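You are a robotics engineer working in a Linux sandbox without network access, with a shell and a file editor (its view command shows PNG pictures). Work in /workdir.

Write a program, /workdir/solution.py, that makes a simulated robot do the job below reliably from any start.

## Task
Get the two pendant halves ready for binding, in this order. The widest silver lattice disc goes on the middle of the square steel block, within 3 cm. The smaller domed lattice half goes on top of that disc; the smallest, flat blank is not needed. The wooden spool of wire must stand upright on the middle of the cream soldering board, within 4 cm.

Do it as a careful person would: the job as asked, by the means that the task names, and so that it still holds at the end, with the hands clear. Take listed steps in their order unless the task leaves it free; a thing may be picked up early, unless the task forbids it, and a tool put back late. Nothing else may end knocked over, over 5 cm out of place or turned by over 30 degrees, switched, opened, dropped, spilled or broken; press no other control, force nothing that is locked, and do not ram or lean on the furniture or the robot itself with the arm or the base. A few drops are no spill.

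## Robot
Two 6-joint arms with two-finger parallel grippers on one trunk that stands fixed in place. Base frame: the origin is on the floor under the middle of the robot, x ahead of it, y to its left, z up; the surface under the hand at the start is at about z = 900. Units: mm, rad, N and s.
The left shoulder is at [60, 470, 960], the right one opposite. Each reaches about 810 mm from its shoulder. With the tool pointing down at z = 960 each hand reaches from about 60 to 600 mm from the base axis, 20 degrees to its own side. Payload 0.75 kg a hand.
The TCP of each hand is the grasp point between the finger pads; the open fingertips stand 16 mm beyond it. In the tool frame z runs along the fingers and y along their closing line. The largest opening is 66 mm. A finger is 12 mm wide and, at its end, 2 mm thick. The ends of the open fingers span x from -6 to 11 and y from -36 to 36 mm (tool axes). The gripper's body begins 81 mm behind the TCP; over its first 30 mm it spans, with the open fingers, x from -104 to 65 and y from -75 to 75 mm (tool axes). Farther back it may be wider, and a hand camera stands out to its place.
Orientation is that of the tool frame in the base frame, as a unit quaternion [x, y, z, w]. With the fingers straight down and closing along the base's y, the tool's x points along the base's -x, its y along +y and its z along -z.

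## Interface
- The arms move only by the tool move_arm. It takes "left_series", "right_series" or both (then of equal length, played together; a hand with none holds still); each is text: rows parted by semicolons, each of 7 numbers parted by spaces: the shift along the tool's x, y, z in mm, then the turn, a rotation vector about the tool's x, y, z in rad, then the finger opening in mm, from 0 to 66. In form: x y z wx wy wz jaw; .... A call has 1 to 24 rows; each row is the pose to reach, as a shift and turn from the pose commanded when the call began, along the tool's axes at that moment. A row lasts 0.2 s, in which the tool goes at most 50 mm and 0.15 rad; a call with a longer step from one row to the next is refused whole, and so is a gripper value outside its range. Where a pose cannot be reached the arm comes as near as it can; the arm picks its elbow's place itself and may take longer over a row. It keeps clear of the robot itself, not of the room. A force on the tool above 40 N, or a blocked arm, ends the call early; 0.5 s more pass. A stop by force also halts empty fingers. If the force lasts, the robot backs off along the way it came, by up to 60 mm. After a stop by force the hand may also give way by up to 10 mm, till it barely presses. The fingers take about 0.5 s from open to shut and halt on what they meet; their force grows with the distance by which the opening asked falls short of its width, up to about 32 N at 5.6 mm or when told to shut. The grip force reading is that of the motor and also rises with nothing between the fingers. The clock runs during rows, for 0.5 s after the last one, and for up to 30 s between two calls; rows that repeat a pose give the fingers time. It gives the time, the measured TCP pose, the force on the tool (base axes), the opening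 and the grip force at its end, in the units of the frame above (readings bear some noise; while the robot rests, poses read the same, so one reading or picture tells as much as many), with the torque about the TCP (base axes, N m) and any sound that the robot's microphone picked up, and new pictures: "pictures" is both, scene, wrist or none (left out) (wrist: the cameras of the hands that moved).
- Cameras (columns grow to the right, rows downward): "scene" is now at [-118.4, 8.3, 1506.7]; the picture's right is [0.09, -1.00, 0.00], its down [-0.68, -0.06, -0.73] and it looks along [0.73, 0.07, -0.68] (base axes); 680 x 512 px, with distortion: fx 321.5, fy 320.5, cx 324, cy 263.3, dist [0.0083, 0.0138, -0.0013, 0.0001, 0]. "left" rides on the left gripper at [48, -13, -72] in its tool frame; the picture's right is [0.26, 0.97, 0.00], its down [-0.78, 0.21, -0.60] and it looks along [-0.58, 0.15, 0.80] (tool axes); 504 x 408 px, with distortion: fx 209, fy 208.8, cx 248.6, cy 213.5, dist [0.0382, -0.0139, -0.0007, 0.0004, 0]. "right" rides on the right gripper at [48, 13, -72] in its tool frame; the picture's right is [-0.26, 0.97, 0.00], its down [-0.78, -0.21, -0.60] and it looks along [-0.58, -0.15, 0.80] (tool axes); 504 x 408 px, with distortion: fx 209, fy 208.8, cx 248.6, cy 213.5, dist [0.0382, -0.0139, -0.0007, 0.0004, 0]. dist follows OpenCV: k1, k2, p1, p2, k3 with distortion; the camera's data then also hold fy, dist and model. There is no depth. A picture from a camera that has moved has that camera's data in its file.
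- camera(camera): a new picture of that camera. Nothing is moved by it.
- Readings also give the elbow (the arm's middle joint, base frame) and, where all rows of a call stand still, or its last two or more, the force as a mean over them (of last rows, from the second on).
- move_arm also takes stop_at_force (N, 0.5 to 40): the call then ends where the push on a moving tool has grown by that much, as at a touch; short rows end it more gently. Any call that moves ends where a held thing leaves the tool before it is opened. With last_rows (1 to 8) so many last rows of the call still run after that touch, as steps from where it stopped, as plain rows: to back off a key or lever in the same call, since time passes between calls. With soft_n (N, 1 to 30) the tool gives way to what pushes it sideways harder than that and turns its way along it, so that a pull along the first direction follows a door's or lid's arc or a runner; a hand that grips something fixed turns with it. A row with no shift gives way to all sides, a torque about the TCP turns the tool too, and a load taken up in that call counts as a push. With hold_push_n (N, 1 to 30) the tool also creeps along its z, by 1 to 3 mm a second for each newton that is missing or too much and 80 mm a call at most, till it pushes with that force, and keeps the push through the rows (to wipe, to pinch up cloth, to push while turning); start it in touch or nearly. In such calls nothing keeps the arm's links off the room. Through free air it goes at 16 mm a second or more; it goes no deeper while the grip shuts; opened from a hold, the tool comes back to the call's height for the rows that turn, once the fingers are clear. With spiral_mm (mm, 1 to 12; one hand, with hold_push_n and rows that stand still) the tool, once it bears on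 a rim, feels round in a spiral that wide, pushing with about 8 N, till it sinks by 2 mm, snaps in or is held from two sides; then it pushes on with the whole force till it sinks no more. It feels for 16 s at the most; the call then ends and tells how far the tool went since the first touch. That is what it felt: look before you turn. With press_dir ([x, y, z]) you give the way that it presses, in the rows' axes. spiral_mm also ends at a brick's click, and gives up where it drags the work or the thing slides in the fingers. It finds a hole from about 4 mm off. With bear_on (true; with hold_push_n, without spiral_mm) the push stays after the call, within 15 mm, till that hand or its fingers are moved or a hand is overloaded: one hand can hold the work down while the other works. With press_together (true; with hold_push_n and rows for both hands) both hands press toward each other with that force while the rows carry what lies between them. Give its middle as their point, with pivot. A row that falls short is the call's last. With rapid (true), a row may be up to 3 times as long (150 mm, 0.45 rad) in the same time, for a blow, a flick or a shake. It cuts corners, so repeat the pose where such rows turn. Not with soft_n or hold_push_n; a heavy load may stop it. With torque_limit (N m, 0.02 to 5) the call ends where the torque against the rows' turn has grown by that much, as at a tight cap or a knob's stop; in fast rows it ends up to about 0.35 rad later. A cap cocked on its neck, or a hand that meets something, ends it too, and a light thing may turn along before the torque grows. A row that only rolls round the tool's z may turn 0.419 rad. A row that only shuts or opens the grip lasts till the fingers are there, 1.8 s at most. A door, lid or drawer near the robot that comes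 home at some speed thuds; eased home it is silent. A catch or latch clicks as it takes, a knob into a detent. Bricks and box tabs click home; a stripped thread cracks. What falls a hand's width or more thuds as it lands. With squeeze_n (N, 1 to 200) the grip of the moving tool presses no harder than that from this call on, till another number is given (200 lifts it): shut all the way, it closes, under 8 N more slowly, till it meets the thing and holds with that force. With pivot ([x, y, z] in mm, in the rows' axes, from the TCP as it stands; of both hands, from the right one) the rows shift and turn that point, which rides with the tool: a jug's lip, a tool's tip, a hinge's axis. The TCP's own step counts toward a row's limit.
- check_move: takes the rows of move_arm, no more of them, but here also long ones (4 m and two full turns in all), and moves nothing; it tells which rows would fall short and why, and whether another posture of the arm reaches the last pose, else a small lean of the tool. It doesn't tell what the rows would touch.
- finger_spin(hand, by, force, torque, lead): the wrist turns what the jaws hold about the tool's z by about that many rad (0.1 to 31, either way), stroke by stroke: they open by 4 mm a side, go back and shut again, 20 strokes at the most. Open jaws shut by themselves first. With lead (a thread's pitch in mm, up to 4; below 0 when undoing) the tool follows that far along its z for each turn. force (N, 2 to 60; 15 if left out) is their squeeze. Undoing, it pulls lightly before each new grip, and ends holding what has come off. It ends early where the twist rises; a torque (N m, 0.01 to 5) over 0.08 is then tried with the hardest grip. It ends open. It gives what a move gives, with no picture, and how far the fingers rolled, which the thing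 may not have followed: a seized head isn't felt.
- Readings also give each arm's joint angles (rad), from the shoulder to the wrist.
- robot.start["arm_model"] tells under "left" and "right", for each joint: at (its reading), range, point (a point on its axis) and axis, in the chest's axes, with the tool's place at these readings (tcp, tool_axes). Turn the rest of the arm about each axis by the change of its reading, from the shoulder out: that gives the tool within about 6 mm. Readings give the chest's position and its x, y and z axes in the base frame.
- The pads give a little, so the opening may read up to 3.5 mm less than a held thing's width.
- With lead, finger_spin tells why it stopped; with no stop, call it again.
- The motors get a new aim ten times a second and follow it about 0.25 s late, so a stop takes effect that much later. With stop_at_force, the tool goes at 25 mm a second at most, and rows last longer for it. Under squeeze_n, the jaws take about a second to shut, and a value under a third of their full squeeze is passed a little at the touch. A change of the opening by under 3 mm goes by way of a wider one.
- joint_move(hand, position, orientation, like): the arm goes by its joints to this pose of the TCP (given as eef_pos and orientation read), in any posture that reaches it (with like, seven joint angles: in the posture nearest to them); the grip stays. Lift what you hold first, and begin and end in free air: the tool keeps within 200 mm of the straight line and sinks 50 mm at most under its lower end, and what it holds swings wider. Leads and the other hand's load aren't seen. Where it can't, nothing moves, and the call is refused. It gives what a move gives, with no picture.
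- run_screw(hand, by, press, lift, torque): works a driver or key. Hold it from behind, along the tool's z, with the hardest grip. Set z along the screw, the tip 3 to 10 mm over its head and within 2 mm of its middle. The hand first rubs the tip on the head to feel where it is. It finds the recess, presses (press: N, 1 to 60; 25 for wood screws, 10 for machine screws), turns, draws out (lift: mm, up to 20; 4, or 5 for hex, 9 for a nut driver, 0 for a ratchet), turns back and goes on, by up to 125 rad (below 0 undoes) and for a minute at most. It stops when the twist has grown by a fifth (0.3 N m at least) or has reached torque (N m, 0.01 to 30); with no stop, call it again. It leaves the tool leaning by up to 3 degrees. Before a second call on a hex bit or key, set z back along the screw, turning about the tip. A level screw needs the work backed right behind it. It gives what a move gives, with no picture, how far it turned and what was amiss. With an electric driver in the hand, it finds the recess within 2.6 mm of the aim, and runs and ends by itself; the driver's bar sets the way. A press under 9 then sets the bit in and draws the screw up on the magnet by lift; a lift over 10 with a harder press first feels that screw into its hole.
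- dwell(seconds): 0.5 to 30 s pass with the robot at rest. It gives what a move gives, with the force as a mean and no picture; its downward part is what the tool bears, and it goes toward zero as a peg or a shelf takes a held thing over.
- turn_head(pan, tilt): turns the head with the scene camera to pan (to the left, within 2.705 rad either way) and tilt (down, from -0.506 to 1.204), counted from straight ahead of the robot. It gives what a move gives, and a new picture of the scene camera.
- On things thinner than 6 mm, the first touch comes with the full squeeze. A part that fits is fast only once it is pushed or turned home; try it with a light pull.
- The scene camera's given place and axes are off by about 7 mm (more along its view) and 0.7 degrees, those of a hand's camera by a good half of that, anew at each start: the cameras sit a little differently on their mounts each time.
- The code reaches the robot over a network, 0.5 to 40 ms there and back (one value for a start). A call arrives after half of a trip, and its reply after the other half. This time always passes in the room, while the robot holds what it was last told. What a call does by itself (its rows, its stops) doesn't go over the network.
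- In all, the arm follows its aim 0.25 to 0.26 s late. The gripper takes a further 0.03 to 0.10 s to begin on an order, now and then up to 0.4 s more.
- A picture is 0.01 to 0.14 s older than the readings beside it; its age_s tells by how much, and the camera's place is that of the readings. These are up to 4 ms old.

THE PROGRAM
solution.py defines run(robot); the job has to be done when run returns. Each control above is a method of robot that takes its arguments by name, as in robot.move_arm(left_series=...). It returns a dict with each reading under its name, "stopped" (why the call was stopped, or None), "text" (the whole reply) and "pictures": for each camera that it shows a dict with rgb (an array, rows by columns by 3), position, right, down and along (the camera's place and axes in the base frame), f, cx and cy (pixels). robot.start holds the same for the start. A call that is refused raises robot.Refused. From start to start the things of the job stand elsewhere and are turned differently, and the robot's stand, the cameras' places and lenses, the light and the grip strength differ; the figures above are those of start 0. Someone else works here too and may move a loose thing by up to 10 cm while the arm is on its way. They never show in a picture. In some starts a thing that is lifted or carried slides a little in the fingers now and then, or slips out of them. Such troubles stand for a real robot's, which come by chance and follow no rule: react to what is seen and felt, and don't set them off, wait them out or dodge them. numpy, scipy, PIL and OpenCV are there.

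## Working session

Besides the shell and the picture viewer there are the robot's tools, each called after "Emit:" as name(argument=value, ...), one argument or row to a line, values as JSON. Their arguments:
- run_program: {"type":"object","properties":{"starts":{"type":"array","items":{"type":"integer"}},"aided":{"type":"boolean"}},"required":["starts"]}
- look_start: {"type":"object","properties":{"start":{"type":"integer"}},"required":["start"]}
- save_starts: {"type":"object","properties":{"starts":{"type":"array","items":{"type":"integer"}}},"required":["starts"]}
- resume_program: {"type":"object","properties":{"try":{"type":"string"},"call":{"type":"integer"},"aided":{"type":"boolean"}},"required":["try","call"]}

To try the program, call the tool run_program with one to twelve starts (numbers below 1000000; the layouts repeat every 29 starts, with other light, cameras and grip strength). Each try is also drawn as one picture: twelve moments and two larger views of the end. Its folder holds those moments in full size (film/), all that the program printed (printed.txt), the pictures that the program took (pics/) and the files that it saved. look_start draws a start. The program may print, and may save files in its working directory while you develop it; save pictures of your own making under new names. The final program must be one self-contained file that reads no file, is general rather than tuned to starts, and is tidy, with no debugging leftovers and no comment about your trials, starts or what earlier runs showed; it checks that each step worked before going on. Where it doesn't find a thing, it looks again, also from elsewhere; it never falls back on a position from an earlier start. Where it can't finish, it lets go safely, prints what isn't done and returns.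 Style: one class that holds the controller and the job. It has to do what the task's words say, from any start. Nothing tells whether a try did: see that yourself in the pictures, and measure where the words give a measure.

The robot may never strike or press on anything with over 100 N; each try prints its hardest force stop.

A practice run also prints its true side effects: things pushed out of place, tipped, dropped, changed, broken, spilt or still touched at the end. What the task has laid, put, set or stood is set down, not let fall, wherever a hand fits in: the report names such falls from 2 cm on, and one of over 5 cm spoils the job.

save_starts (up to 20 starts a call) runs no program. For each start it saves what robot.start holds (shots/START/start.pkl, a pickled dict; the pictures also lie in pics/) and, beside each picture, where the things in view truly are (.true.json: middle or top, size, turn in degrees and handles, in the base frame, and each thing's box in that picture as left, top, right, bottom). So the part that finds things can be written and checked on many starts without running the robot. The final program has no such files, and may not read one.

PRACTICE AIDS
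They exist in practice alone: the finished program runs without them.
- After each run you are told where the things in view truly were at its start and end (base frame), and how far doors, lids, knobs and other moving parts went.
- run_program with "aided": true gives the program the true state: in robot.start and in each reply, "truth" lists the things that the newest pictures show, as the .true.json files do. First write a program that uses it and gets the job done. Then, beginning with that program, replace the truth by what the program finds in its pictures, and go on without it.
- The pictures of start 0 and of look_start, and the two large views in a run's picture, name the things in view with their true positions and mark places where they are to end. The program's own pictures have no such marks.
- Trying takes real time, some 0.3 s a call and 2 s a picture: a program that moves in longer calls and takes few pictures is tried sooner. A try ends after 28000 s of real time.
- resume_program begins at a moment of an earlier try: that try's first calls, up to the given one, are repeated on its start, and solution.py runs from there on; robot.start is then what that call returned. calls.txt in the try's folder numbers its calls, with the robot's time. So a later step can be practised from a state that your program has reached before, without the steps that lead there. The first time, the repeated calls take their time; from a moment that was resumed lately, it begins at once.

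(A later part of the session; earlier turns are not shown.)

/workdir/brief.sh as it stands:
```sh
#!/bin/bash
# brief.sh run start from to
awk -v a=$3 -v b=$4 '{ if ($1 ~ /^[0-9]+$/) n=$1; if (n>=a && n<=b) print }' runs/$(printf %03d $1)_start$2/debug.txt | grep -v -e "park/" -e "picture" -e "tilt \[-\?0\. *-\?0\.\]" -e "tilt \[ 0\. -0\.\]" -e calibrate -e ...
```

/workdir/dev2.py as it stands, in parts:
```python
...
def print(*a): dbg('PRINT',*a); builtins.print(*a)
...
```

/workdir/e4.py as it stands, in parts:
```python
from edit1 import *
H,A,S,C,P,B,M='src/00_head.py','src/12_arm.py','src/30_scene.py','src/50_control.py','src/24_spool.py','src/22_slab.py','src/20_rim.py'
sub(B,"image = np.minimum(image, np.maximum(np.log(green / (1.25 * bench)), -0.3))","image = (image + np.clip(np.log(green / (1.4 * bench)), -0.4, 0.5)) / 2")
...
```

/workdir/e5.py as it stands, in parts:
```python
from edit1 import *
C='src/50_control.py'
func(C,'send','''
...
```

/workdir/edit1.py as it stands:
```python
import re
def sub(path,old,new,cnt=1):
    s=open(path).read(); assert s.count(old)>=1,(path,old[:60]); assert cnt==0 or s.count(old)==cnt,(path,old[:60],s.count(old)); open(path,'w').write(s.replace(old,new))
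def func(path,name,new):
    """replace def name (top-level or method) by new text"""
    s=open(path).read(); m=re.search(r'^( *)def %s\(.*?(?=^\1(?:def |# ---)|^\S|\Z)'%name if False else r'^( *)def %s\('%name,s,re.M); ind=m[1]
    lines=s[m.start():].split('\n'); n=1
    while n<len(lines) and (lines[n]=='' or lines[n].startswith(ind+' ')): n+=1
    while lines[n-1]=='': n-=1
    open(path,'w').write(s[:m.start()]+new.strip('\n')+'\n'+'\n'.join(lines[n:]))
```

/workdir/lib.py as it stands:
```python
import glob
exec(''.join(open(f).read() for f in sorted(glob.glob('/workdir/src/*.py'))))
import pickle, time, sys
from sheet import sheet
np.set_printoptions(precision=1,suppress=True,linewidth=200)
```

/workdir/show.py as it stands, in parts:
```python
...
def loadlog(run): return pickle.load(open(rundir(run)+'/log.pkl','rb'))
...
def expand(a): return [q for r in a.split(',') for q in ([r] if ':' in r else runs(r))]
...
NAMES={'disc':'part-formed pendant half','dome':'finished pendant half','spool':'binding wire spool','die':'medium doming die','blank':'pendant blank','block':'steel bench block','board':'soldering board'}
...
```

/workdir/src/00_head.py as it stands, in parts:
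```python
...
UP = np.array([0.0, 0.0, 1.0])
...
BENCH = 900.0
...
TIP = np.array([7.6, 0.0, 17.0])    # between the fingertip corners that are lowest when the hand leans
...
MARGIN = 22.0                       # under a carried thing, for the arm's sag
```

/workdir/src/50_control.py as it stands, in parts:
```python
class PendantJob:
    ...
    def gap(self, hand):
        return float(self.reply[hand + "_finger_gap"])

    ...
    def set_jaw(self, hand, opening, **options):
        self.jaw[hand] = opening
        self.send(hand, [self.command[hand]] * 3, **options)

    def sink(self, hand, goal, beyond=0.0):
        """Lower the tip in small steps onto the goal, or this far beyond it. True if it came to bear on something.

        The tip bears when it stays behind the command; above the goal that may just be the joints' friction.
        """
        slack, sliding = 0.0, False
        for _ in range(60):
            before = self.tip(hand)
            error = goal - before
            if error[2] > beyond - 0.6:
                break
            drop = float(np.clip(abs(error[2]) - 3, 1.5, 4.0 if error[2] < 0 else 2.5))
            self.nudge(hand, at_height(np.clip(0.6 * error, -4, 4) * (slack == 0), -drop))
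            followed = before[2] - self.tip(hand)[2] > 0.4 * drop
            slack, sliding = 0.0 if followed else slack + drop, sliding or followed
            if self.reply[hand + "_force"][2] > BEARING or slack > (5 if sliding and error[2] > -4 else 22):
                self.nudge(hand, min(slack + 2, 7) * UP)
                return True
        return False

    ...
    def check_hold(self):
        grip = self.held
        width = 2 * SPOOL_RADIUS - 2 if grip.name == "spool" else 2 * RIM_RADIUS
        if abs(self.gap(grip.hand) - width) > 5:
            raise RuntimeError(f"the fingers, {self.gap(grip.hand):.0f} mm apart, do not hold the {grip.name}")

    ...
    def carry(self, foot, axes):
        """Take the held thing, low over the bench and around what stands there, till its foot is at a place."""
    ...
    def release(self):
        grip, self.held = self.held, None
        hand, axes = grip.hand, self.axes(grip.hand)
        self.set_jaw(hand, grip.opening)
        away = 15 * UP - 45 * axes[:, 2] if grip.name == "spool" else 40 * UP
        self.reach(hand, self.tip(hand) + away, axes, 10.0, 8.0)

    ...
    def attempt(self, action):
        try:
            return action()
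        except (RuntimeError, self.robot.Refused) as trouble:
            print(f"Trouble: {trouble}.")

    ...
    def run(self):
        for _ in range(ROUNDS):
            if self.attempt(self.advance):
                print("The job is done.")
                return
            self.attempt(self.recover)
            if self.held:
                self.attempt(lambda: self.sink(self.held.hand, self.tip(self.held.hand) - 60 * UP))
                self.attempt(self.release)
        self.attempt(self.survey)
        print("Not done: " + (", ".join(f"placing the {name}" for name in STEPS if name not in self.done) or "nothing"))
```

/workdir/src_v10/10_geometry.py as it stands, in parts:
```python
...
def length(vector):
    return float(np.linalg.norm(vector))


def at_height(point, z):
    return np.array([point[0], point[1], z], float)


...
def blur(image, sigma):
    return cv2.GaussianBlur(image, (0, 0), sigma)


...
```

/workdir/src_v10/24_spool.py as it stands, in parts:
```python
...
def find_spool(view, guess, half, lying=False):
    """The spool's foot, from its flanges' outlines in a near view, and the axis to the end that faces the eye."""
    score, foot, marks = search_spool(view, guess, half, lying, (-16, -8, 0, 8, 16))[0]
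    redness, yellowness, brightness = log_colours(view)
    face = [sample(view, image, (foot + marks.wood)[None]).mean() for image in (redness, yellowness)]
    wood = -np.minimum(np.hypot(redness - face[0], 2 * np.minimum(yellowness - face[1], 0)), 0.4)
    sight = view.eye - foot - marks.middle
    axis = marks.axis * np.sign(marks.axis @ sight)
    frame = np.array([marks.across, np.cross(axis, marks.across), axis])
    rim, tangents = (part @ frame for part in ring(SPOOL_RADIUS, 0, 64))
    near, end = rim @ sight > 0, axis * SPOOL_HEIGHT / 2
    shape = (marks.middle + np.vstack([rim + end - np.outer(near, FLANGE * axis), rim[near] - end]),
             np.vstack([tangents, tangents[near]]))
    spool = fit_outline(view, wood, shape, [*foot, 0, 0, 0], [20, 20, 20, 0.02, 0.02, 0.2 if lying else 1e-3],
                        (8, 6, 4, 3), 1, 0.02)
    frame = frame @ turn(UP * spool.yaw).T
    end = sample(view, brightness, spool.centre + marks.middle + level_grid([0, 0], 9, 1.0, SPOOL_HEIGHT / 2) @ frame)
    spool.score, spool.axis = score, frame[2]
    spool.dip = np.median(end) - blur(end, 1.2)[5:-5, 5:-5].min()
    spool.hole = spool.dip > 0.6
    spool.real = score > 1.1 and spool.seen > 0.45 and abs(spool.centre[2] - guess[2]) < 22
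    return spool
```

Emit:
run_program(
  starts=[7,13,24,25,26,27,9,22],
  aided=true,
)

```text
start 7: the program ran to its end; ended at 176 s after 125 calls; force stops 0; side effects: none; picture: runs/013_start7/film.png
truly, at the start (base frame, mm): part-formed pendant half middle [465.0, 176.0, 902.0], turned -13.0 degrees; steel bench block top [604.0, 162.0, 920.0], turned -115.0 degrees; finished pendant half middle [373.0, 176.0, 904.0], turned 17.0 degrees; binding wire spool middle [636.0, 29.0, 925.0], turned 16.0 degrees; soldering board top [358.0, -80.0, 914.0], turned -23.0 degrees; soldering board middle [358.0, -80.0, 907.0], turned -21.0 degrees; medium doming die middle [610.0, 320.0, 926.0], turned -90.0 degrees; steel bench block middle [604.0, 162.0, 910.0], turned -109.0 degrees; silver ring middle [593.0, -232.0, 906.0], turned -90.0 degrees; silver ring middle [585.0, -256.0, 906.0], turned -90.0 degrees; parts dish middle [605.0, -249.0, 909.0], turned -90.0 degrees; silver ring middle [617.0, -232.0, 906.0], turned -90.0 degrees; silver ring middle [605.0, -270.0, 906.0], turned -90.0 degrees; small ball punch middle [610.0, 568.0, 953.0], turned -90.0 degrees; silver ring middle [625.0, -255.0, 906.0], turned -90.0 degrees
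truly, at the end (base frame, mm): part-formed pendant half middle [624.0, 149.0, 922.0], turned -27.0 degrees; steel bench block top [604.0, 162.0, 920.0], turned -115.0 degrees; finished pendant half middle [625.0, 149.0, 926.0], turned 34.0 degrees; binding wire spool middle [636.0, 29.0, 925.0], turned 16.0 degrees; soldering board top [358.0, -80.0, 914.0], turned -23.0 degrees; nail brush middle [562.0, -750.0, 917.0], turned -90.0 degrees; smallest ball punch middle [610.0, 724.0, 950.0], turned -90.0 degrees; slim ball punch middle [610.0, 672.0, 951.0], turned -90.0 degrees; smaller ball punch middle [610.0, 620.0, 952.0], turned -90.0 degrees
truly, parts that move: chain-nose pliers handle turns from 0 (shut) to 28 (open) degrees: 0 at the start, 0 to 0 on the way, 0 at the end
The disc is 1 mm from the middle of the block.
mode dome 26
Trouble: dropped.
Trouble: the fingers, 0 mm apart, do not hold the dome.
The dome is 21 mm from the middle of the block.
The job is done.

start 13: the program ran to its end; ended at 214 s after 147 calls; force stops 0; side effects: pendant was dropped, not set down; picture: runs/013_start13/film.png
truly, at the start (base frame, mm): part-formed pendant half middle [250.0, 157.0, 902.0], turned -26.0 degrees; steel bench block top [498.0, 144.0, 920.0], turned 156.0 degrees; finished pendant half middle [326.0, 108.0, 904.0], turned -44.0 degrees; binding wire spool middle [564.0, -65.0, 925.0], turned -145.0 degrees; soldering board top [342.0, -76.0, 914.0], turned 78.0 degrees; soldering board middle [342.0, -76.0, 907.0], turned 80.0 degrees; steel bench block middle [498.0, 144.0, 910.0], turned 162.0 degrees; silver ring middle [481.0, -263.0, 906.0], turned -90.0 degrees; silver ring middle [473.0, -287.0, 906.0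], turned -90.0 degrees; silver ring middle [505.0, -263.0, 906.0], turned -90.0 degrees; parts dish middle [493.0, -280.0, 909.0], turned -90.0 degrees; silver ring middle [493.0, -301.0, 906.0], turned -90.0 degrees; silver ring middle [513.0, -287.0, 906.0], turned -90.0 degrees; hand file middle [568.0, -275.0, 911.0], turned -86.0 degrees; medium doming die middle [560.0, 320.0, 926.0], turned -90.0 degrees; pendant blank middle [503.0, -390.0, 901.0], turned -90.0 degrees
truly, at the end (base frame, mm): part-formed pendant half middle [495.0, 133.0, 922.0], turned -63.0 degrees; steel bench block top [498.0, 144.0, 920.0], turned 156.0 degrees; finished pendant half middle [498.0, 133.0, 926.0], turned 36.0 degrees; binding wire spool middle [564.0, -65.0, 925.0], turned -145.0 degrees; soldering board top [342.0, -76.0, 914.0], turned 78.0 degrees; gas knob middle [498.0, -510.0, 1056.0], turned to 0.0 degrees (shut 0.0, open 90.0); nail brush middle [512.0, -750.0, 917.0], turned -90.0 degrees; spark button middle [489.0, -484.0, 1025.0], slid to -0.0 (shut 0.0, open 5.0); smallest ball punch middle [560.0, 724.0, 950.0], turned -90.0 degrees; butane torch middle [504.0, -526.0, 972.0], turned -70.0 degrees; slim ball punch middle [560.0, 672.0, 951.0], turned -90.0 degrees; smaller ball punch middle [560.0, 620.0, 952.0], turned -90.0 degrees; small ball punch middle [560.0, 568.0, 953.0], turned -90.0 degrees; punch rack middle [560.0, 620.0, 920.0], turned -90.0 degrees; medium ball punch middle [560.0, 516.0, 955.0], turned -90.0 degrees
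truly, parts that move: spark button slides from 0 (shut) to 5 (open) mm: -0 at the start, -0 to -0 on the way, -0 at the end; gas knob turns from 0 (shut) to 90 (open) degrees: 0 at the start, 0 to 0 on the way, 0 at the end; chain-nose pliers handle turns from 0 (shut) to 28 (open) degrees: 0 at the start, 0 to 0 on the way, 0 at the end
The disc is 3 mm from the middle of the block.
mode dome 32
Trouble: dropped.
Trouble: looking for the dome at [514. 147.] showed nothing.
Trouble: stopped in row 1 (left hand): the held thing left the tool; the commanded pose is now the measured one.
The dome is 13 mm from the middle of the block.
The job is done.

start 24: the program ran to its end; ended at 274 s after 160 calls; force stops 0; side effects: none; picture: runs/013_start24/film.png
truly, at the start (base frame, mm): part-formed pendant half middle [411.0, 320.0, 902.0], turned 68.0 degrees; steel bench block top [566.0, 192.0, 920.0], turned 122.0 degrees; finished pendant half middle [302.0, 168.0, 904.0], turned 26.0 degrees; binding wire spool middle [497.0, 1.0, 925.0], turned 162.0 degrees; soldering board top [319.0, 25.0, 914.0], turned 25.0 degrees; soldering board middle [319.0, 25.0, 907.0], turned 27.0 degrees; medium doming die middle [560.0, 370.0, 926.0], turned -90.0 degrees; silver ring middle [485.0, -213.0, 906.0], turned -90.0 degrees; medium ball punch middle [560.0, 566.0, 955.0], turned -90.0 degrees; steel bench block middle [566.0, 192.0, 910.0], turned 128.0 degrees; silver ring middle [477.0, -237.0, 906.0], turned -90.0 degrees; silver ring middle [509.0, -213.0, 906.0], turned -90.0 degrees; parts dish middle [497.0, -230.0, 909.0], turned -90.0 degrees; silver ring middle [517.0, -237.0, 906.0], turned -90.0 degrees; hand file middle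 [572.0, -225.0, 911.0], turned -86.0 degrees; small ball punch middle [560.0, 618.0, 953.0], turned -90.0 degrees
truly, at the end (base frame, mm): part-formed pendant half middle [565.0, 187.0, 922.0], turned 67.0 degrees; steel bench block top [566.0, 192.0, 920.0], turned 122.0 degrees; finished pendant half middle [567.0, 193.0, 927.0], turned 44.0 degrees; binding wire spool middle [497.0, 1.0, 925.0], turned 162.0 degrees; soldering board top [319.0, 25.0, 914.0], turned 25.0 degrees; nail brush middle [512.0, -700.0, 917.0], turned -90.0 degrees; slim ball punch middle [560.0, 722.0, 951.0], turned -90.0 degrees; smaller ball punch middle [560.0, 670.0, 952.0], turned -90.0 degrees; smallest ball punch middle [560.0, 774.0, 950.0], turned -90.0 degrees; gas knob middle [502.0, -460.0, 1056.0], turned to 0.0 degrees (shut 0.0, open 90.0); small ball punch middle [560.0, 618.0, 953.0], turned -90.0 degrees; punch rack middle [560.0, 670.0, 920.0], turned -90.0 degrees; spark button middle [493.0, -434.0, 1025.0], slid to -0.0 (shut 0.0, open 5.0); medium ball punch middle [560.0, 566.0, 955.0], turned -90.0 degrees; butane torch middle [508.0, -476.0, 972.0], turned -70.0 degrees
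truly, parts that move: gas knob turns from 0 (shut) to 90 (open) degrees: 0 at the start, 0 to 0 on the way, 0 at the end; spark button slides from 0 (shut) to 5 (open) mm: -0 at the start, -0 to -0 on the way, -0 at the end; chain-nose pliers handle turns from 0 (shut) to 28 (open) degrees: 0 at the start, 0 to 0 on the way, 0 at the end; sweeps drawer slides from 0 (shut) to 260 (open) mm: 0 at the start, 0 to 0 on the way, 0 at the end
The disc is 2 mm from the middle of the block.
mode dome 18
Trouble: dropped.
Trouble: looking for the dome at [ 518. -352.] showed blank.
Trouble: the disc does not show on the block.
Trouble: stopped in row 1 (left hand): the held thing left the tool; the commanded pose is now the measured one.
Trouble: the dome is no longer under the hand.
Trouble: looking for the dome at [593. 199.] showed disc.
Trouble: looking for the dome at [581. 198.] showed nothing.
Not done: placing the dome

start 25: the program ran to its end; ended at 163 s after 109 calls; force stops 0; side effects: none; picture: runs/013_start25/film.png
truly, at the start (base frame, mm): part-formed pendant half middle [469.0, 105.0, 902.0], turned 93.0 degrees; steel bench block top [587.0, 90.0, 920.0], turned 154.0 degrees; finished pendant half middle [332.0, 92.0, 904.0], turned -179.0 degrees; binding wire spool middle [583.0, -88.0, 925.0], turned 138.0 degrees; soldering board top [370.0, -131.0, 914.0], turned -159.0 degrees; soldering board middle [370.0, -131.0, 907.0], turned -157.0 degrees; steel bench block middle [587.0, 90.0, 910.0], turned 160.0 degrees; silver ring middle [593.0, -230.0, 906.0], turned -90.0 degrees; silver ring middle [585.0, -254.0, 906.0], turned -90.0 degrees; parts dish middle [605.0, -247.0, 909.0], turned -90.0 degrees;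 silver ring middle [617.0, -230.0, 906.0], turned -90.0 degrees; silver ring middle [605.0, -268.0, 906.0], turned -90.0 degrees; silver ring middle [625.0, -253.0, 906.0], turned -90.0 degrees; medium doming die middle [610.0, 320.0, 926.0], turned -90.0 degrees
truly, at the end (base frame, mm): part-formed pendant half middle [585.0, 90.0, 922.0], turned 107.0 degrees; steel bench block top [587.0, 90.0, 920.0], turned 154.0 degrees; finished pendant half middle [583.0, 89.0, 926.0], turned -161.0 degrees; binding wire spool middle [583.0, -88.0, 925.0], turned 138.0 degrees; soldering board top [370.0, -131.0, 914.0], turned -159.0 degrees; smallest ball punch middle [610.0, 724.0, 950.0], turned -90.0 degrees; slim ball punch middle [610.0, 672.0, 951.0], turned -90.0 degrees; smaller ball punch middle [610.0, 620.0, 952.0], turned -90.0 degrees
truly, parts that move: chain-nose pliers handle turns from 0 (shut) to 28 (open) degrees: 0 at the start, 0 to 0 on the way, 0 at the end
mode disc 46
Trouble: dropped.
Trouble: looking for the disc at [334.  98.] showed dome.
The disc is 3 mm from the middle of the block.
The dome is 3 mm from the middle of the block.
The job is done.

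start 26: the program ran to its end; ended at 161 s after 108 calls; force stops 0; side effects: none; picture: runs/013_start26/film.png
truly, at the start (base frame, mm): part-formed pendant half middle [385.0, 296.0, 902.0], turned 103.0 degrees; steel bench block top [536.0, 179.0, 920.0], turned -56.0 degrees; finished pendant half middle [332.0, 99.0, 904.0], turned 53.0 degrees; binding wire spool middle [605.0, -66.0, 925.0], turned -41.0 degrees; soldering board top [301.0, -183.0, 914.0], turned -82.0 degrees; soldering board middle [301.0, -183.0, 907.0], turned -80.0 degrees; steel bench block middle [536.0, 179.0, 910.0], turned -50.0 degrees; medium doming die middle [560.0, 320.0, 926.0], turned -90.0 degrees; silver ring middle [470.0, -287.0, 906.0], turned -90.0 degrees; parts dish middle [490.0, -280.0, 909.0], turned -90.0 degrees; hand file middle [565.0, -275.0, 911.0], turned -86.0 degrees; medium ball punch middle [560.0, 516.0, 955.0], turned -90.0 degrees; pendant blank middle [500.0, -390.0, 901.0], turned -90.0 degrees
truly, at the end (base frame, mm): part-formed pendant half middle [535.0, 178.0, 922.0], turned 95.0 degrees; steel bench block top [536.0, 179.0, 920.0], turned -56.0 degrees; finished pendant half middle [534.0, 177.0, 926.0], turned 27.0 degrees; binding wire spool middle [605.0, -66.0, 925.0], turned -41.0 degrees; soldering board top [301.0, -183.0, 914.0], turned -82.0 degrees; nail brush middle [512.0, -750.0, 917.0], turned -90.0 degrees; gas knob middle [495.0, -510.0, 1056.0], turned to 0.0 degrees (shut 0.0, open 90.0); spark button middle [486.0, -484.0, 1025.0], slid to -0.0 (shut 0.0, open 5.0); smallest ball punch middle [560.0, 724.0, 950.0], turned -90.0 degrees; slim ball punch middle [560.0, 672.0, 951.0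], turned -90.0 degrees; butane torch middle [501.0, -526.0, 972.0], turned -70.0 degrees; smaller ball punch middle [560.0, 620.0, 952.0], turned -90.0 degrees; small ball punch middle [560.0, 568.0, 953.0], turned -90.0 degrees; punch rack middle [560.0, 620.0, 920.0], turned -90.0 degrees; medium ball punch middle [560.0, 516.0, 955.0], turned -90.0 degrees
truly, parts that move: gas knob turns from 0 (shut) to 90 (open) degrees: 0 at the start, 0 to 0 on the way, 0 at the end; spark button slides from 0 (shut) to 5 (open) mm: -0 at the start, -0 to -0 on the way, -0 at the end; chain-nose pliers handle turns from 0 (shut) to 28 (open) degrees: 0 at the start, 0 to 0 on the way, 0 at the end
The disc is 2 mm from the middle of the block.
mode dome 52
Trouble: dropped.
Trouble: looking for the dome at [494. 246.] showed nothing.
The dome is 3 mm from the middle of the block.
The job is done.

start 27: the program ran to its end; ended at 174 s after 110 calls; force stops 0; side effects: none; picture: runs/013_start27/film.png
truly, at the start (base frame, mm): part-formed pendant half middle [368.0, 298.0, 902.0], turned 170.0 degrees; steel bench block top [517.0, 162.0, 920.0], turned -101.0 degrees; finished pendant half middle [267.0, 83.0, 904.0], turned 149.0 degrees; binding wire spool middle [564.0, 43.0, 925.0], turned -61.0 degrees; soldering board top [363.0, -75.0, 914.0], turned -65.0 degrees; gas knob middle [516.0, -510.0, 1056.0], turned to 0.0 degrees (shut 0.0, open 90.0); spark button middle [507.0, -484.0, 1025.0], slid to -0.0 (shut 0.0, open 5.0); steel bench block middle [517.0, 162.0, 910.0], turned -95.0 degrees; butane torch middle [522.0, -526.0, 972.0], turned -70.0 degrees; medium doming die middle [560.0, 320.0, 926.0], turned -90.0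 degrees; pendant blank middle [521.0, -390.0, 901.0], turned -90.0 degrees; silver ring middle [491.0, -287.0, 906.0], turned -90.0 degrees; silver ring middle [511.0, -301.0, 906.0], turned -90.0 degrees; medium ball punch middle [560.0, 516.0, 955.0], turned -90.0 degrees; soldering board middle [363.0, -75.0, 907.0], turned -63.0 degrees; parts dish middle [511.0, -280.0, 909.0], turned -90.0 degrees
truly, at the end (base frame, mm): part-formed pendant half middle [518.0, 160.0, 922.0], turned 162.0 degrees; steel bench block top [517.0, 162.0, 920.0], turned -101.0 degrees; finished pendant half middle [518.0, 160.0, 926.0], turned 174.0 degrees; binding wire spool middle [564.0, 43.0, 925.0], turned -61.0 degrees; soldering board top [363.0, -75.0, 914.0], turned -65.0 degrees; nail brush middle [512.0, -750.0, 917.0], turned -90.0 degrees; gas knob middle [516.0, -510.0, 1056.0], turned to 0.0 degrees (shut 0.0, open 90.0); smaller ball punch middle [560.0, 620.0, 952.0], turned -90.0 degrees; spark button middle [507.0, -484.0, 1025.0], slid to -0.0 (shut 0.0, open 5.0); butane torch middle [522.0, -526.0, 972.0], turned -70.0 degrees; small ball punch middle [560.0, 568.0, 953.0], turned -90.0 degrees; punch rack middle [560.0, 620.0, 920.0], turned -90.0 degrees; medium ball punch middle [560.0, 516.0, 955.0], turned -90.0 degrees
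truly, parts that move: gas knob turns from 0 (shut) to 90 (open) degrees: 0 at the start, 0 to 0 on the way, 0 at the end; spark button slides from 0 (shut) to 5 (open) mm: -0 at the start, -0 to -0 on the way, -0 at the end; chain-nose pliers handle turns from 0 (shut) to 28 (open) degrees: 0 at the start, 0 to 0 on the way, 0 at the end
The disc is 2 mm from the middle of the block.
mode dome 52
Trouble: dropped.
Trouble: looking for the dome at [527. 177.] showed disc.
Trouble: looking for the dome at [541. 160.] showed nothing.
The dome is 2 mm from the middle of the block.
The job is done.

start 9: the program ran to its end; ended at 168 s after 112 calls; force stops 0; side effects: none; picture: runs/013_start9/film.png
truly, at the start (base frame, mm): part-formed pendant half middle [277.0, 260.0, 902.0], turned -154.0 degrees; steel bench block top [514.0, 196.0, 920.0], turned 42.0 degrees; finished pendant half middle [262.0, 197.0, 904.0], turned 7.0 degrees; binding wire spool middle [560.0, -57.0, 925.0], turned 171.0 degrees; soldering board top [305.0, -136.0, 914.0], turned -102.0 degrees; soldering board middle [305.0, -136.0, 907.0], turned -100.0 degrees; steel bench block middle [514.0, 196.0, 910.0], turned 48.0 degrees; medium doming die middle [560.0, 370.0, 926.0], turned -90.0 degrees; silver ring middle [498.0, -213.0, 906.0], turned -90.0 degrees; silver ring middle [490.0, -237.0, 906.0], turned -90.0 degrees; parts dish middle [510.0, -230.0, 909.0], turned -90.0 degrees; silver ring middle [522.0, -213.0, 906.0], turned -90.0 degrees; silver ring middle [510.0, -251.0, 906.0], turned -90.0 degrees; silver ring middle [530.0, -236.0, 906.0], turned -90.0 degrees; medium ball punch middle [560.0, 566.0, 955.0], turned -90.0 degrees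; hand file middle [585.0, -225.0, 911.0], turned -86.0 degrees
truly, at the end (base frame, mm): part-formed pendant half middle [519.0, 194.0, 922.0], turned -135.0 degrees; steel bench block top [514.0, 196.0, 920.0], turned 42.0 degrees; finished pendant half middle [522.0, 192.0, 926.0], turned -66.0 degrees; binding wire spool middle [560.0, -57.0, 925.0], turned 171.0 degrees; soldering board top [305.0, -136.0, 914.0], turned -102.0 degrees; nail brush middle [512.0, -700.0, 917.0], turned -90.0 degrees; slim ball punch middle [560.0, 722.0, 951.0], turned -90.0 degrees; smaller ball punch middle [560.0, 670.0, 952.0], turned -90.0 degrees; smallest ball punch middle [560.0, 774.0, 950.0], turned -90.0 degrees; small ball punch middle [560.0, 618.0, 953.0], turned -90.0 degrees; gas knob middle [515.0, -460.0, 1056.0], turned to 0.0 degrees (shut 0.0, open 90.0); punch rack middle [560.0, 670.0, 920.0], turned -90.0 degrees; medium ball punch middle [560.0, 566.0, 955.0], turned -90.0 degrees; spark button middle [506.0, -434.0, 1025.0], slid to -0.0 (shut 0.0, open 5.0); butane torch middle [521.0, -476.0, 972.0], turned -70.0 degrees
truly, parts that move: gas knob turns from 0 (shut) to 90 (open) degrees: 0 at the start, 0 to 0 on the way, 0 at the end; spark button slides from 0 (shut) to 5 (open) mm: -0 at the start, -0 to -0 on the way, -0 at the end; chain-nose pliers handle turns from 0 (shut) to 28 (open) degrees: 0 at the start, 0 to 0 on the way, 0 at the end
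The disc is 3 mm from the middle of the block.
mode dome 18
Trouble: dropped.
Trouble: the fingers, 0 mm apart, do not hold the dome.
The dome is 12 mm from the middle of the block.
The job is done.

start 22: the program ran to its end; ended at 272 s after 192 calls; force stops 0; side effects: none; picture: runs/013_start22/film.png
truly, at the start (base frame, mm): part-formed pendant half middle [451.0, 202.0, 902.0], turned 8.0 degrees; steel bench block top [606.0, 137.0, 920.0], turned -9.0 degrees; finished pendant half middle [310.0, 96.0, 904.0], turned 4.0 degrees; binding wire spool middle [594.0, -2.0, 925.0], turned 33.0 degrees; soldering board top [380.0, -243.0, 914.0], turned 46.0 degrees; soldering board middle [380.0, -243.0, 907.0], turned 48.0 degrees; smallest ball punch middle [610.0, 724.0, 950.0], turned -90.0 degrees; slim ball punch middle [610.0, 672.0, 951.0], turned -90.0 degrees; smaller ball punch middle [610.0, 620.0, 952.0], turned -90.0 degrees; punch rack middle [610.0, 620.0, 920.0], turned -90.0 degrees; small ball punch middle [610.0, 568.0, 953.0], turned -90.0 degrees; medium ball punch middle [610.0, 516.0, 955.0], turned -90.0 degrees; silver ring middle [593.0, -299.0, 906.0], turned -90.0 degrees; silver ring middle [585.0, -323.0, 906.0], turned -90.0 degrees; parts dish middle [605.0, -316.0, 909.0], turned -90.0 degrees; silver ring middle [617.0, -299.0, 906.0], turned -90.0 degrees
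truly, at the end (base frame, mm): part-formed pendant half middle [604.0, 139.0, 922.0], turned -1.0 degrees; steel bench block top [606.0, 137.0, 920.0], turned -9.0 degrees; finished pendant half middle [604.0, 138.0, 926.0], turned 21.0 degrees; binding wire spool middle [594.0, -2.0, 925.0], turned 33.0 degrees; soldering board top [380.0, -243.0, 914.0], turned 46.0 degrees; nail brush middle [562.0, -750.0, 917.0], turned -90.0 degrees; smallest ball punch middle [610.0, 724.0, 950.0], turned -90.0 degrees; slim ball punch middle [610.0, 672.0, 951.0], turned -90.0 degrees; gas knob middle [610.0, -546.0, 1056.0], turned to 0.0 degrees (shut 0.0, open 90.0); smaller ball punch middle [610.0, 620.0, 952.0], turned -90.0 degrees
truly, parts that move: gas knob turns from 0 (shut) to 90 (open) degrees: 0 at the start, 0 to 0 on the way, 0 at the end; spark button slides from 0 (shut) to 5 (open) mm: -0 at the start, -0 to -0 on the way, -0 at the end; chain-nose pliers handle turns from 0 (shut) to 28 (open) degrees: 0 at the start, 0 to 0 on the way, 0 at the end
Trouble: looking for the disc at [458. 208.] showed nothing.
Trouble: the fingers did not get down around the disc.
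mode disc 46
Trouble: dropped.
Trouble: looking for the disc at [318. 100.] showed dome.
Trouble: looking for the disc at [ 614. -428.] showed blank.
The disc is 1 mm from the middle of the block.
The dome is 3 mm from the middle of the block.
The job is done.
```

```bash
cd /workdir && bash brief.sh 13 22 1 36 150 | grep -v read_scene; echo; grep -n -e PRINT -e "  T " runs/013_start13/debug.txt | sed 's/  */ /g' | tail -32 | tr '\n' ';' | cut -c1-1700
```

```text
 * plan_grip disc left cost - lean 0.55 head -0.58 -0.54
 5 examine_half/look_down_on l [446 216 1012] F [-14, 10, -5] 66.0
 * find_rim [450 196 904] tilt [-2. -1] seen 0.93 score 0.00
 7 examine_half l [450 198 935] F [1, -1, 7] 66.0
 T part-form [493, 244, 902] 0
 * find_rim [468 214 912] tilt [-8 6] seen 0.12 score 0.00
 * bowl_depth -6.75 0.15
PRINT Trouble: looking for the disc at [458. 208.] showed nothing.
 T part-form [522, 272, 902] 0
 * plan_grip disc left cost - lean 0.55 head -0.39 -0.55
 12 examine_half/look_down_on l [520 282 1011] F [-20, 8, -6] 66.0
 * find_rim [522 267 903] tilt [-1 -1] seen 0.90 score 0.00
 14 examine_half l [523 268 936] F [3, -0, 7] 66.0
 * find_rim [520 270 906] tilt [-3 0] seen 0.93 score 0.00
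 * bowl_depth 3 0.92
 16 half/reach l [521 273 911] F [2, -1, 5] 56.0
 17 half/reach l [519 273 911] F [1, -2, -7] 56.0
 18 half/reach l [521. 273. 917] F [-0, 0, -9] 56.0
 * find_rim [521 272 906] tilt [-3 0] seen 0.95 score 0.00
 20 half/sink l [522 272 918] F [7, -2, -2] 56.0
 21 half/sink l [524 271 919] F [9, -4, 0] 56.0
 22 half/sink l [524 271 918] F [10, -4, 2] 56.0
 23 half/sink l [525 271 918] F [6, -3, 4] 56.0
 24 half/sink l [525 271 917. ] F [5, -3, 4] 56.0
 25 half/sink l [525 271 915] F [3, -2, 6] 56.0
 26 half/sink l [523 272 914] F [-6, 3, -2] 56.0
PRINT Trouble: the fingers did not get down around the disc.
 * plan_grip disc left cost - lean 0.55 head -0.39 -0.55
 30 examine_half/look_down_on l [517 281 1011] F [-20, 8, -8] 66.0
 * find_rim [522 267 904] tilt [-2 -1] seen 0.92 score 0.00
 32 examine_half l [522 269. 936] F [2, -0, 6] 66.0
 * find_rim [520 270 906] tilt [-3 0] seen 0.94 score 0.00
 * bowl_depth 3 0.93
 34 half/reach l [520 274 911] F [4, -3, 6] 56.0
 35 half/reach l [520 273 911] F [-1, -0, -9] 56.0
 36 half/reach l [521 273. 916] F [2, -2, -7] 56.0

147: T finished [473.0, 163.0, 956.0] 1;149: T finished [456.0, 159.0, 947.0] 1;153: T finished [498.0, 146.0, 958.0] 1;155: T finished [499.0, 142.0, 962.0] 1;159: T finished [501.0, 141.0, 945.0] 1;161: T finished [501.0, 142.0, 942.0] 1;163: T finished [502.0, 143.0, 937.0] 1;165: T finished [502.0, 143.0, 934.0] 1;167: T finished [502.0, 143.0, 930.0] 1;176: T part-form [501.0, 141.0, 923.0] 5;177: T finished [503.0, 141.0, 927.0] 7;179: T part-form [498.0, 134.0, 924.0] 15;180: T finished [502.0, 150.0, 941.0] 81;182: T finished [496.0, 149.0, 942.0] 94;183:PRINT Trouble: stopped in row 1 (left hand): the held thing left the tool; the commanded pose is now the measured one.;185: T part-form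 [498.0, 133.0, 922.0] 0;186: T finished [496.0, 149.0, 1043.0] 94;188: T part-form [494.0, 134.0, 922.0] 0;189: T finished [506.0, 191.0, 924.0] 0;213: T finished [506.0, 191.0, 949.0] 0;215: T finished [480.0, 207.0, 950.0] 1;219: T finished [495.0, 146.0, 960.0] 1;223: T finished [499.0, 132.0, 950.0] 0;225: T finished [496.0, 133.0, 946.0] 1;227: T finished [494.0, 134.0, 941.0] 1;229: T finished [495.0, 133.0, 937.0] 1;231: T finished [496.0, 133.0, 933.0] 1;233: T finished [496.0, 133.0, 929.0] 1;235: T part-form [494.0, 134.0, 923.0] 4;237: T part-form [494.0, 134.0, 922.0] 0;248:PRINT The dome is 13 mm from the middle of the block.;253:PRINT The job is done.;
```

```bash
cd /workdir && sed -n '128,190p' runs/013_start13/debug.txt | grep -v -e picture -e calibrate | sed 's/  */ /g; s/\/follow//; s/\/nudge//' | cut -c1-120
```

```text
 * plan_grip dome left cost - lean 0.45 head -0.86 -0.63
 76 examine_half/look_down_on l [ 478.1 183.6 1017.6] F [-20.6, 14.7, -10.6] 65.9
 * find_rim [476. 168.3 926.7] tilt [-2.3 0.8] seen 0.69 score 0.00
 78 examine_half l [476.4 167.8 964.7] F [1.9, -2.9, 6.5] 65.9
 * find_rim [474.1 166. 927.6] tilt [-1.6 -3.5] seen 0.66 score 0.00
 * bowl_depth 5.5 0.53
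 80 surround_half/reach l [473.1 165.7 939.6] F [4.7, -1.6, 6.7] 55.9
 * find_rim [473.5 164.5 927.4] tilt [-1.5 -3.5] seen 0.73 score 0.00
 82 surround_half/sink l [473.9 164.9 934. ] F [2.9, -1.4, 6.5] 55.9
 83 surround_half/sink l [474. 164.3 930.1] F [4.2, -1.1, 7.1] 55.9
 84 surround_half/sink l [474.1 164.5 926.7] F [3.9, -1.3, 7.3] 55.9
 85 surround_half/sink l [474.1 164.2 924.3] F [3.5, -2.3, 6.1] 55.9
 86 surround_half/sink l [472.9 164.7 922.3] F [5.0, -3.1, 6.3] 55.9
 87 grasp/set_jaw l [472.2 164.2 920.7] F [-3.3, 0.9, 2.4] 39.7
 * plan_carry top 952 first [472.2 164.2 952.4] mid [461.4 163.3 952.4] end [454.1 162.6 944.3]
 88 carry/reach l [470.8 165.4 951.6] F [-1.5, 1.7, -10.0] 39.7
 T finished [473.0, 163.0, 956.0] 1
 89 sight_goal/carry l [453.9 160.8 944.1] F [3.5, -0.9, 6.6] 39.7
 T finished [456.0, 159.0, 947.0] 1
 * find_slab [497.5 144.1 918.8] tilt [ 1.9 -1. ] seen 0.80 score 0.43
 91 hover/reach l [496.4 147.5 955.3] F [-16.8, 12.1, -4.9] 39.7
 T finished [498.0, 146.0, 958.0] 1
 92 hover/reach l [496.9 143.7 958.8] F [-15.5, 12.5, -5.8] 39.7
 T finished [499.0, 142.0, 962.0] 1
 * find_rim [500.2 143.8 922.9] tilt [ 1.8 -1.1] seen 0.51 score 0.00
 94 hover/reach l [498.8 143. 941.8] F [2.8, -2.9, 7.3] 39.7
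 T finished [501.0, 141.0, 945.0] 1
 95 set_down/sink l [499. 143.2 938.3] F [3.7, -3.6, 6.8] 39.7
 T finished [501.0, 142.0, 942.0] 1
 96 set_down/sink l [499.7 144.4 933.8] F [1.4, -1.5, 6.6] 39.7
 T finished [502.0, 143.0, 937.0] 1
 97 set_down/sink l [500.1 144.4 930.7] F [3.4, -2.6, 6.2] 39.7
 T finished [502.0, 143.0, 934.0] 1
 98 set_down/sink l [500. 144.3 926.7] F [4.0, -2.7, 7.0] 39.7
 T finished [502.0, 143.0, 930.0] 1
 99 set_down/sink l [499.9 144.3 925.4] F [3.6, -2.6, 7.2] 39.7
 100 set_down/sink l [500.1 144.4 924.2] F [3.8, -2.8, 6.0] 39.7
 101 set_down/sink l [500.6 144. 923.4] F [4.6, -2.9, 7.5] 39.7
 102 set_down/sink l [501. 143.5 923. ] F [7.2, -4.7, 10.6] 39.7
 103 set_down/sink l [501.2 143.4 922.8] F [7.0, -3.2, 11.5] 39.7
 104 set_down/sink l [501.5 143.1 922.6] F [7.4, -3.9, 12.3] 39.7
 105 set_down/sink l [501.5 143. 922. ] F [8.9, -7.2, 12.4] 39.6
 106 set_down/sink l [501.1 142.4 921.2] F [12.1, -10.0, 12.8] 39.4
 T part-form [501.0, 141.0, 923.0] 5
 T finished [503.0, 141.0, 927.0] 7
 107 set_down/sink l [502.6 148.3 919.5] F [8.4, -4.5, 9.5] 13.2
 T part-form [498.0, 134.0, 924.0] 15
 T finished [502.0, 150.0, 941.0] 81
 108 set_down/sink l [501.4 146.5 919.6] F [-5.6, 4.5, 0.0] 5.5
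 T finished [496.0, 149.0, 942.0] 94
PRINT Trouble: stopped in row 1 (left hand): the held thing left the tool; the commanded pose is now the measured one.
 109 survey/park l [ 501.3 146.8 1020.4] F [-2.2, 1.4, -8.8] 5.5
 T part-form [498.0, 133.0, 922.0] 0
 T finished [496.0, 149.0, 1043.0] 94
 110 survey/park l [ 216.9 715.8 1118. ] F [-6.0, -11.3, -10.7] 66.0
 T part-form [494.0, 134.0, 922.0] 0
 T finished [506.0, 191.0, 924.0] 0
 * find_slab [494.2 153.4 920. ] tilt [-0. -0.] seen 0.91 score 0.49
```

```bash
cd /workdir && cat > t35.py <<'EOF'
from show import *
def sinks(r):
    L=loadlog(r); cur=[]; out=[]
    for i,(tag,x,rep) in enumerate(L):
        if 'sink/nudge' in tag:
            h='left' if 'left_series' in x['kw'] else 'right'
            tip=lambda q:np.array(q[h+'_eef_pos'])+Rotation.from_quat(q[h+'_orientation']).as_matrix()@TIP
            k=i-1
            while h+'_eef_pos' not in L[k][2]: k-=1
            row=np.array(x['kw'][h+'_series'].split(';')[-1].split(),float); d=-(x['cmd'][h][1]@row[:3])[2]
            cur.append((i,tag.split(':')[1].split('/')[0],d,tip(L[k][2])[2]-tip(rep)[2],tip(rep),rep[h+'_force'][2],x['T']))
        elif cur: out.append(cur); cur=[]
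    return out
if __name__=='__main__':
  for r in expand(sys.argv[1]):
    for S in sinks(r):
        if S[0][1]!='set_down': continue
        who=min(('disc','dome','spool'),key=lambda k:length(np.array(S[0][6][NAMES[k]]['centre'])-S[0][4]))
        z=[s[6][NAMES[who]]['centre'][2] for s in S]; rest={'disc':922,'dome':926,'spool':939}[who]
        slack=0;sl=False;stop=None; txt=''
        for n,s in enumerate(S):
            if s[2]<0: break
            f=s[3]>0.7*s[2]; slack=0 if f else slack+s[2]-s[3]; sl=sl or f
            if z[n]-rest<4: txt+=f' {s[3]/s[2]*10:.0f}'+("'" if z[n]>rest else '')
            if stop is None and (s[5]>14 or sl and s[2]<3.9 and slack>3.5): stop=n; txt+='|'
        print(r,who,'up',stop and z[stop]-rest,'F %.0f/%.0f'%(S[stop or 0][5],max(s[5] for s in S)),txt)
EOF
python3 t35.py 11,13 | awk '{printf "%-62s", $0; if (NR%2==0) print ""}'
```

```text
11:10 disc up 1.0 F 8/9  9' 13' 5' -0' 0'| 1' -0'             11:10 dome up 1.0 F 5/5  7' 14' -1' 0' -1'| 0'                
11:10 spool up 0.0 F 9/10  12' 0 2 1| 1                       11:11 disc up 0.0 F 9/12  14' 4' 5' 1 -0| -1 2                
11:11 dome up 0.0 F 10/10  6' 11' 4' 4 1 1|                   11:11 spool up 0.0 F 10/14  13 1 0 0| -0 0 -0 -0 -0 -0 1 -0 0 
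11:13 disc up 1.0 F 11/12  14' 9' 1' -0' 1'| 1'               11:13 dome up 1.0 F 8/12  13' 9' 6' -0' -1'| 3 -1             
11:13 spool up 0.0 F 10/11  8' 11' 8 -0 -1 1| -0              11:14 disc up 1.0 F 10/10  11' 11' 2' 5' -0'| 1' -0' -1'      
11:14 dome up 1.0 F 4/9  16' 5' 1' 1'| -1' 1'                 11:14 spool up 1.0 F 5/9  9' 6' 0' -0'| 1' -0 2 1 2 -0        
11:15 disc up 1.0 F 10/13  12' 16' -0' -1' -0'| 1'            11:15 dome up 0.0 F 13/13  15' 3' 7' -0' 1 -0| -0             
11:15 spool up 0.0 F 13/13  17' 5 2 1 -1| -0                  11:16 disc up 1.0 F 10/10  15' 7' -0' -0' 1'| -0'             
11:16 dome up 0.0 F 11/13  15' 11' 3' -0' 1| -0               11:16 spool up 0.0 F 8/8  9' 8' 2 1 1| 1                      
11:18 disc up 0.0 F 11/11  7' 19' 4 -0 1| 1                   11:18 dome up 1.0 F 8/11  12' 6' 4' -0'| 1' 1'                
11:18 spool up 0.0 F 12/12  9' 13 3 -0 1| -0                  11:19 disc up 0.0 F 13/13  15' 7 2 -0 1| 0                    
11:19 dome up 1.0 F 13/15  8' 15' 1' 1' -0'| 1'               11:19 spool up 0.0 F 13/13  10' 8 -0 1 2| 0                   
11:20 disc up 1.0 F 9/10  20' 5' 7' 2' 1' -2'| 1              11:20 dome up 1.0 F 11/13  11' 7' 6' -0' 2' 1'| 3'            
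11:20 spool up 0.0 F 8/8  9' 1' 13 -0 3 -0| 1                 11:21 disc up 6.0 F 4/10 | 22' -0' -1' 10 0 1 2 0             
11:21 dome up 0.0 F 14/15  8' 11' 9 1 5 1| -1 2 -0            11:21 spool up 2.0 F 5/10  9' 0' 1' 2'| 5' 3' 1' 1 1          
11:22 disc up 5.0 F 3/9 | 11' 8' 3 -1 1 -0                    11:22 dome up 1.0 F 4/5  15' -0' -1' 13 -1' -1' 1'| -2'       
11:22 spool up 0.0 F 8/9  9' 7 0 -1 0| -2                     11:23 disc up 0.0 F 12/13  25' 3 -1 1| 1                      
11:23 dome up 1.0 F 10/13  11' 15' -0' -0' -0'| 1             11:23 spool up 0.0 F 7/8  9' 7' -1' -1 -2| -0                 
13:7 disc up 3.0 F 2/7  5'| 17 1 -0 0 1                       13:7 dome up 0.0 F 11/11  23 2 1 1| -0                        
13:9 disc up 0.0 F 7/10  11' 8' 1' -0 1| -0                   13:9 dome up 1.0 F 12/14  9' 1' -0'| 0' -0'                   
13:13 disc up 1.0 F 10/12  13' 11' 1' 1' 1'| -1'              13:13 dome up 0.0 F 12/13  9' 8' 5 3 1 1| 4 5'                
13:13 dome up 0.0 F 12/14  9' 10' 3 -0 2| 3                   13:22 disc up 2.0 F 2/5  21' -3' -3'| 1' 12' 1' 0' -1' 1'     
13:22 dome up 5.0 F 4/6 | 29' 2' -2' 2' 1'                    13:24 disc up 1.0 F 1/4  13' 6' 2' 1' -0'| 3'                 
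13:25 disc up 0.0 F 7/8  23' 1 1 -0| -0                       13:25 dome up 1.0 F 3/7  11' -1' 2' -0'| 2'                   
13:26 disc up 3.0 F 4/6  9' -1' -1' 3'| 4'                    13:26 dome up 0.0 F 13/14  10' 7 1 1 4| 1                     
13:27 disc up 1.0 F 9/10  17' 3' -0' -0'| 1'                  13:27 dome up 1.0 F 10/12  12' 8' 3' 1' 1'| 1                 
```

```bash
cd /workdir && python3 - <<'EOF'
from edit1 import *
p='src/50_control.py'
sub(p,'> 0.4 * drop','> 0.62 * drop')
sub(p,'else 22):','else 36):')
func(p,'recover','''
    def put_back(self):
        grip = self.held
        self.check_hold()
        if length((self.tip(grip.hand) - grip.origin)[:2]) > 10:
            self.carry(grip.origin + grip.origin_axes @ grip.foot + MARGIN * UP, grip.origin_axes)
        self.sink(grip.hand, grip.origin, 25.0)
        self.release()

    def let_down(self):
        self.sink(self.held.hand, at_height(self.tip(self.held.hand), BENCH + self.offset[2]))
        self.release()

    def recover(self):
        """After a trouble, put back what is still held; failing that, let it down where it is and let go."""
        for action in (self.put_back, self.let_down, self.release):
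            if self.held:
                self.attempt(lambda: self.set_jaw(self.held.hand, 0.0))
                if self.gap(self.held.hand) > 2:
                    self.attempt(action)
                else:
                    self.held = None
''')
sub(p,'''            self.attempt(self.recover)
            if self.held:
                self.attempt(lambda: self.sink(self.held.hand, self.tip(self.held.hand) - 60 * UP))
                self.attempt(self.release)
''','''            self.recover()
''')
sub('src/24_spool.py','''    spool.dip = np.median(end) - blur(end, 1.2)[5:-5, 5:-5].min()
    spool.hole = spool.dip > 0.6
''','''    spool.hole = np.median(end) - blur(end, 1.2)[5:-5, 5:-5].min() > 0.6
''')
EOF
grep -h -B3 "left the tool" runs/0{05,06,07,08,09,10,11,12,13}_*/debug.txt | grep " F " | awk '{print $2, $NF}' | tr '\n' ';'; grep -h "mm apart" runs/0{05,06,07,08,09,10,11,12,13}_*/debug.txt | sort | uniq -c;  bash build.sh dev2.py
```

```text
carry/reach/follow 0.0;carry/reach/follow 0.8;survey/park/follow 0.8;sink/nudge 0.0;hover/reach/follow 0.0;sight_goal/carry/follow 4.2;set_down/sink/nudge 5.5;hover/reach/follow 0.0;      2 PRINT Trouble: the fingers, 0 mm apart, do not hold the dome.
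      1 PRINT Trouble: the fingers, 1 mm apart, do not hold the disc.
      2 PRINT Trouble: the fingers, 26 mm apart, do not hold the spool.
unused ['NAMES'] long []
missing attrs [] unused methods []
grep: runs/005_*/debug.txt: No such file or directory
grep: runs/006_*/debug.txt: No such file or directory
grep: runs/007_*/debug.txt: No such file or directory
grep: runs/005_*/debug.txt: No such file or directory
grep: runs/006_*/debug.txt: No such file or directory
grep: runs/007_*/debug.txt: No such file or directory
```

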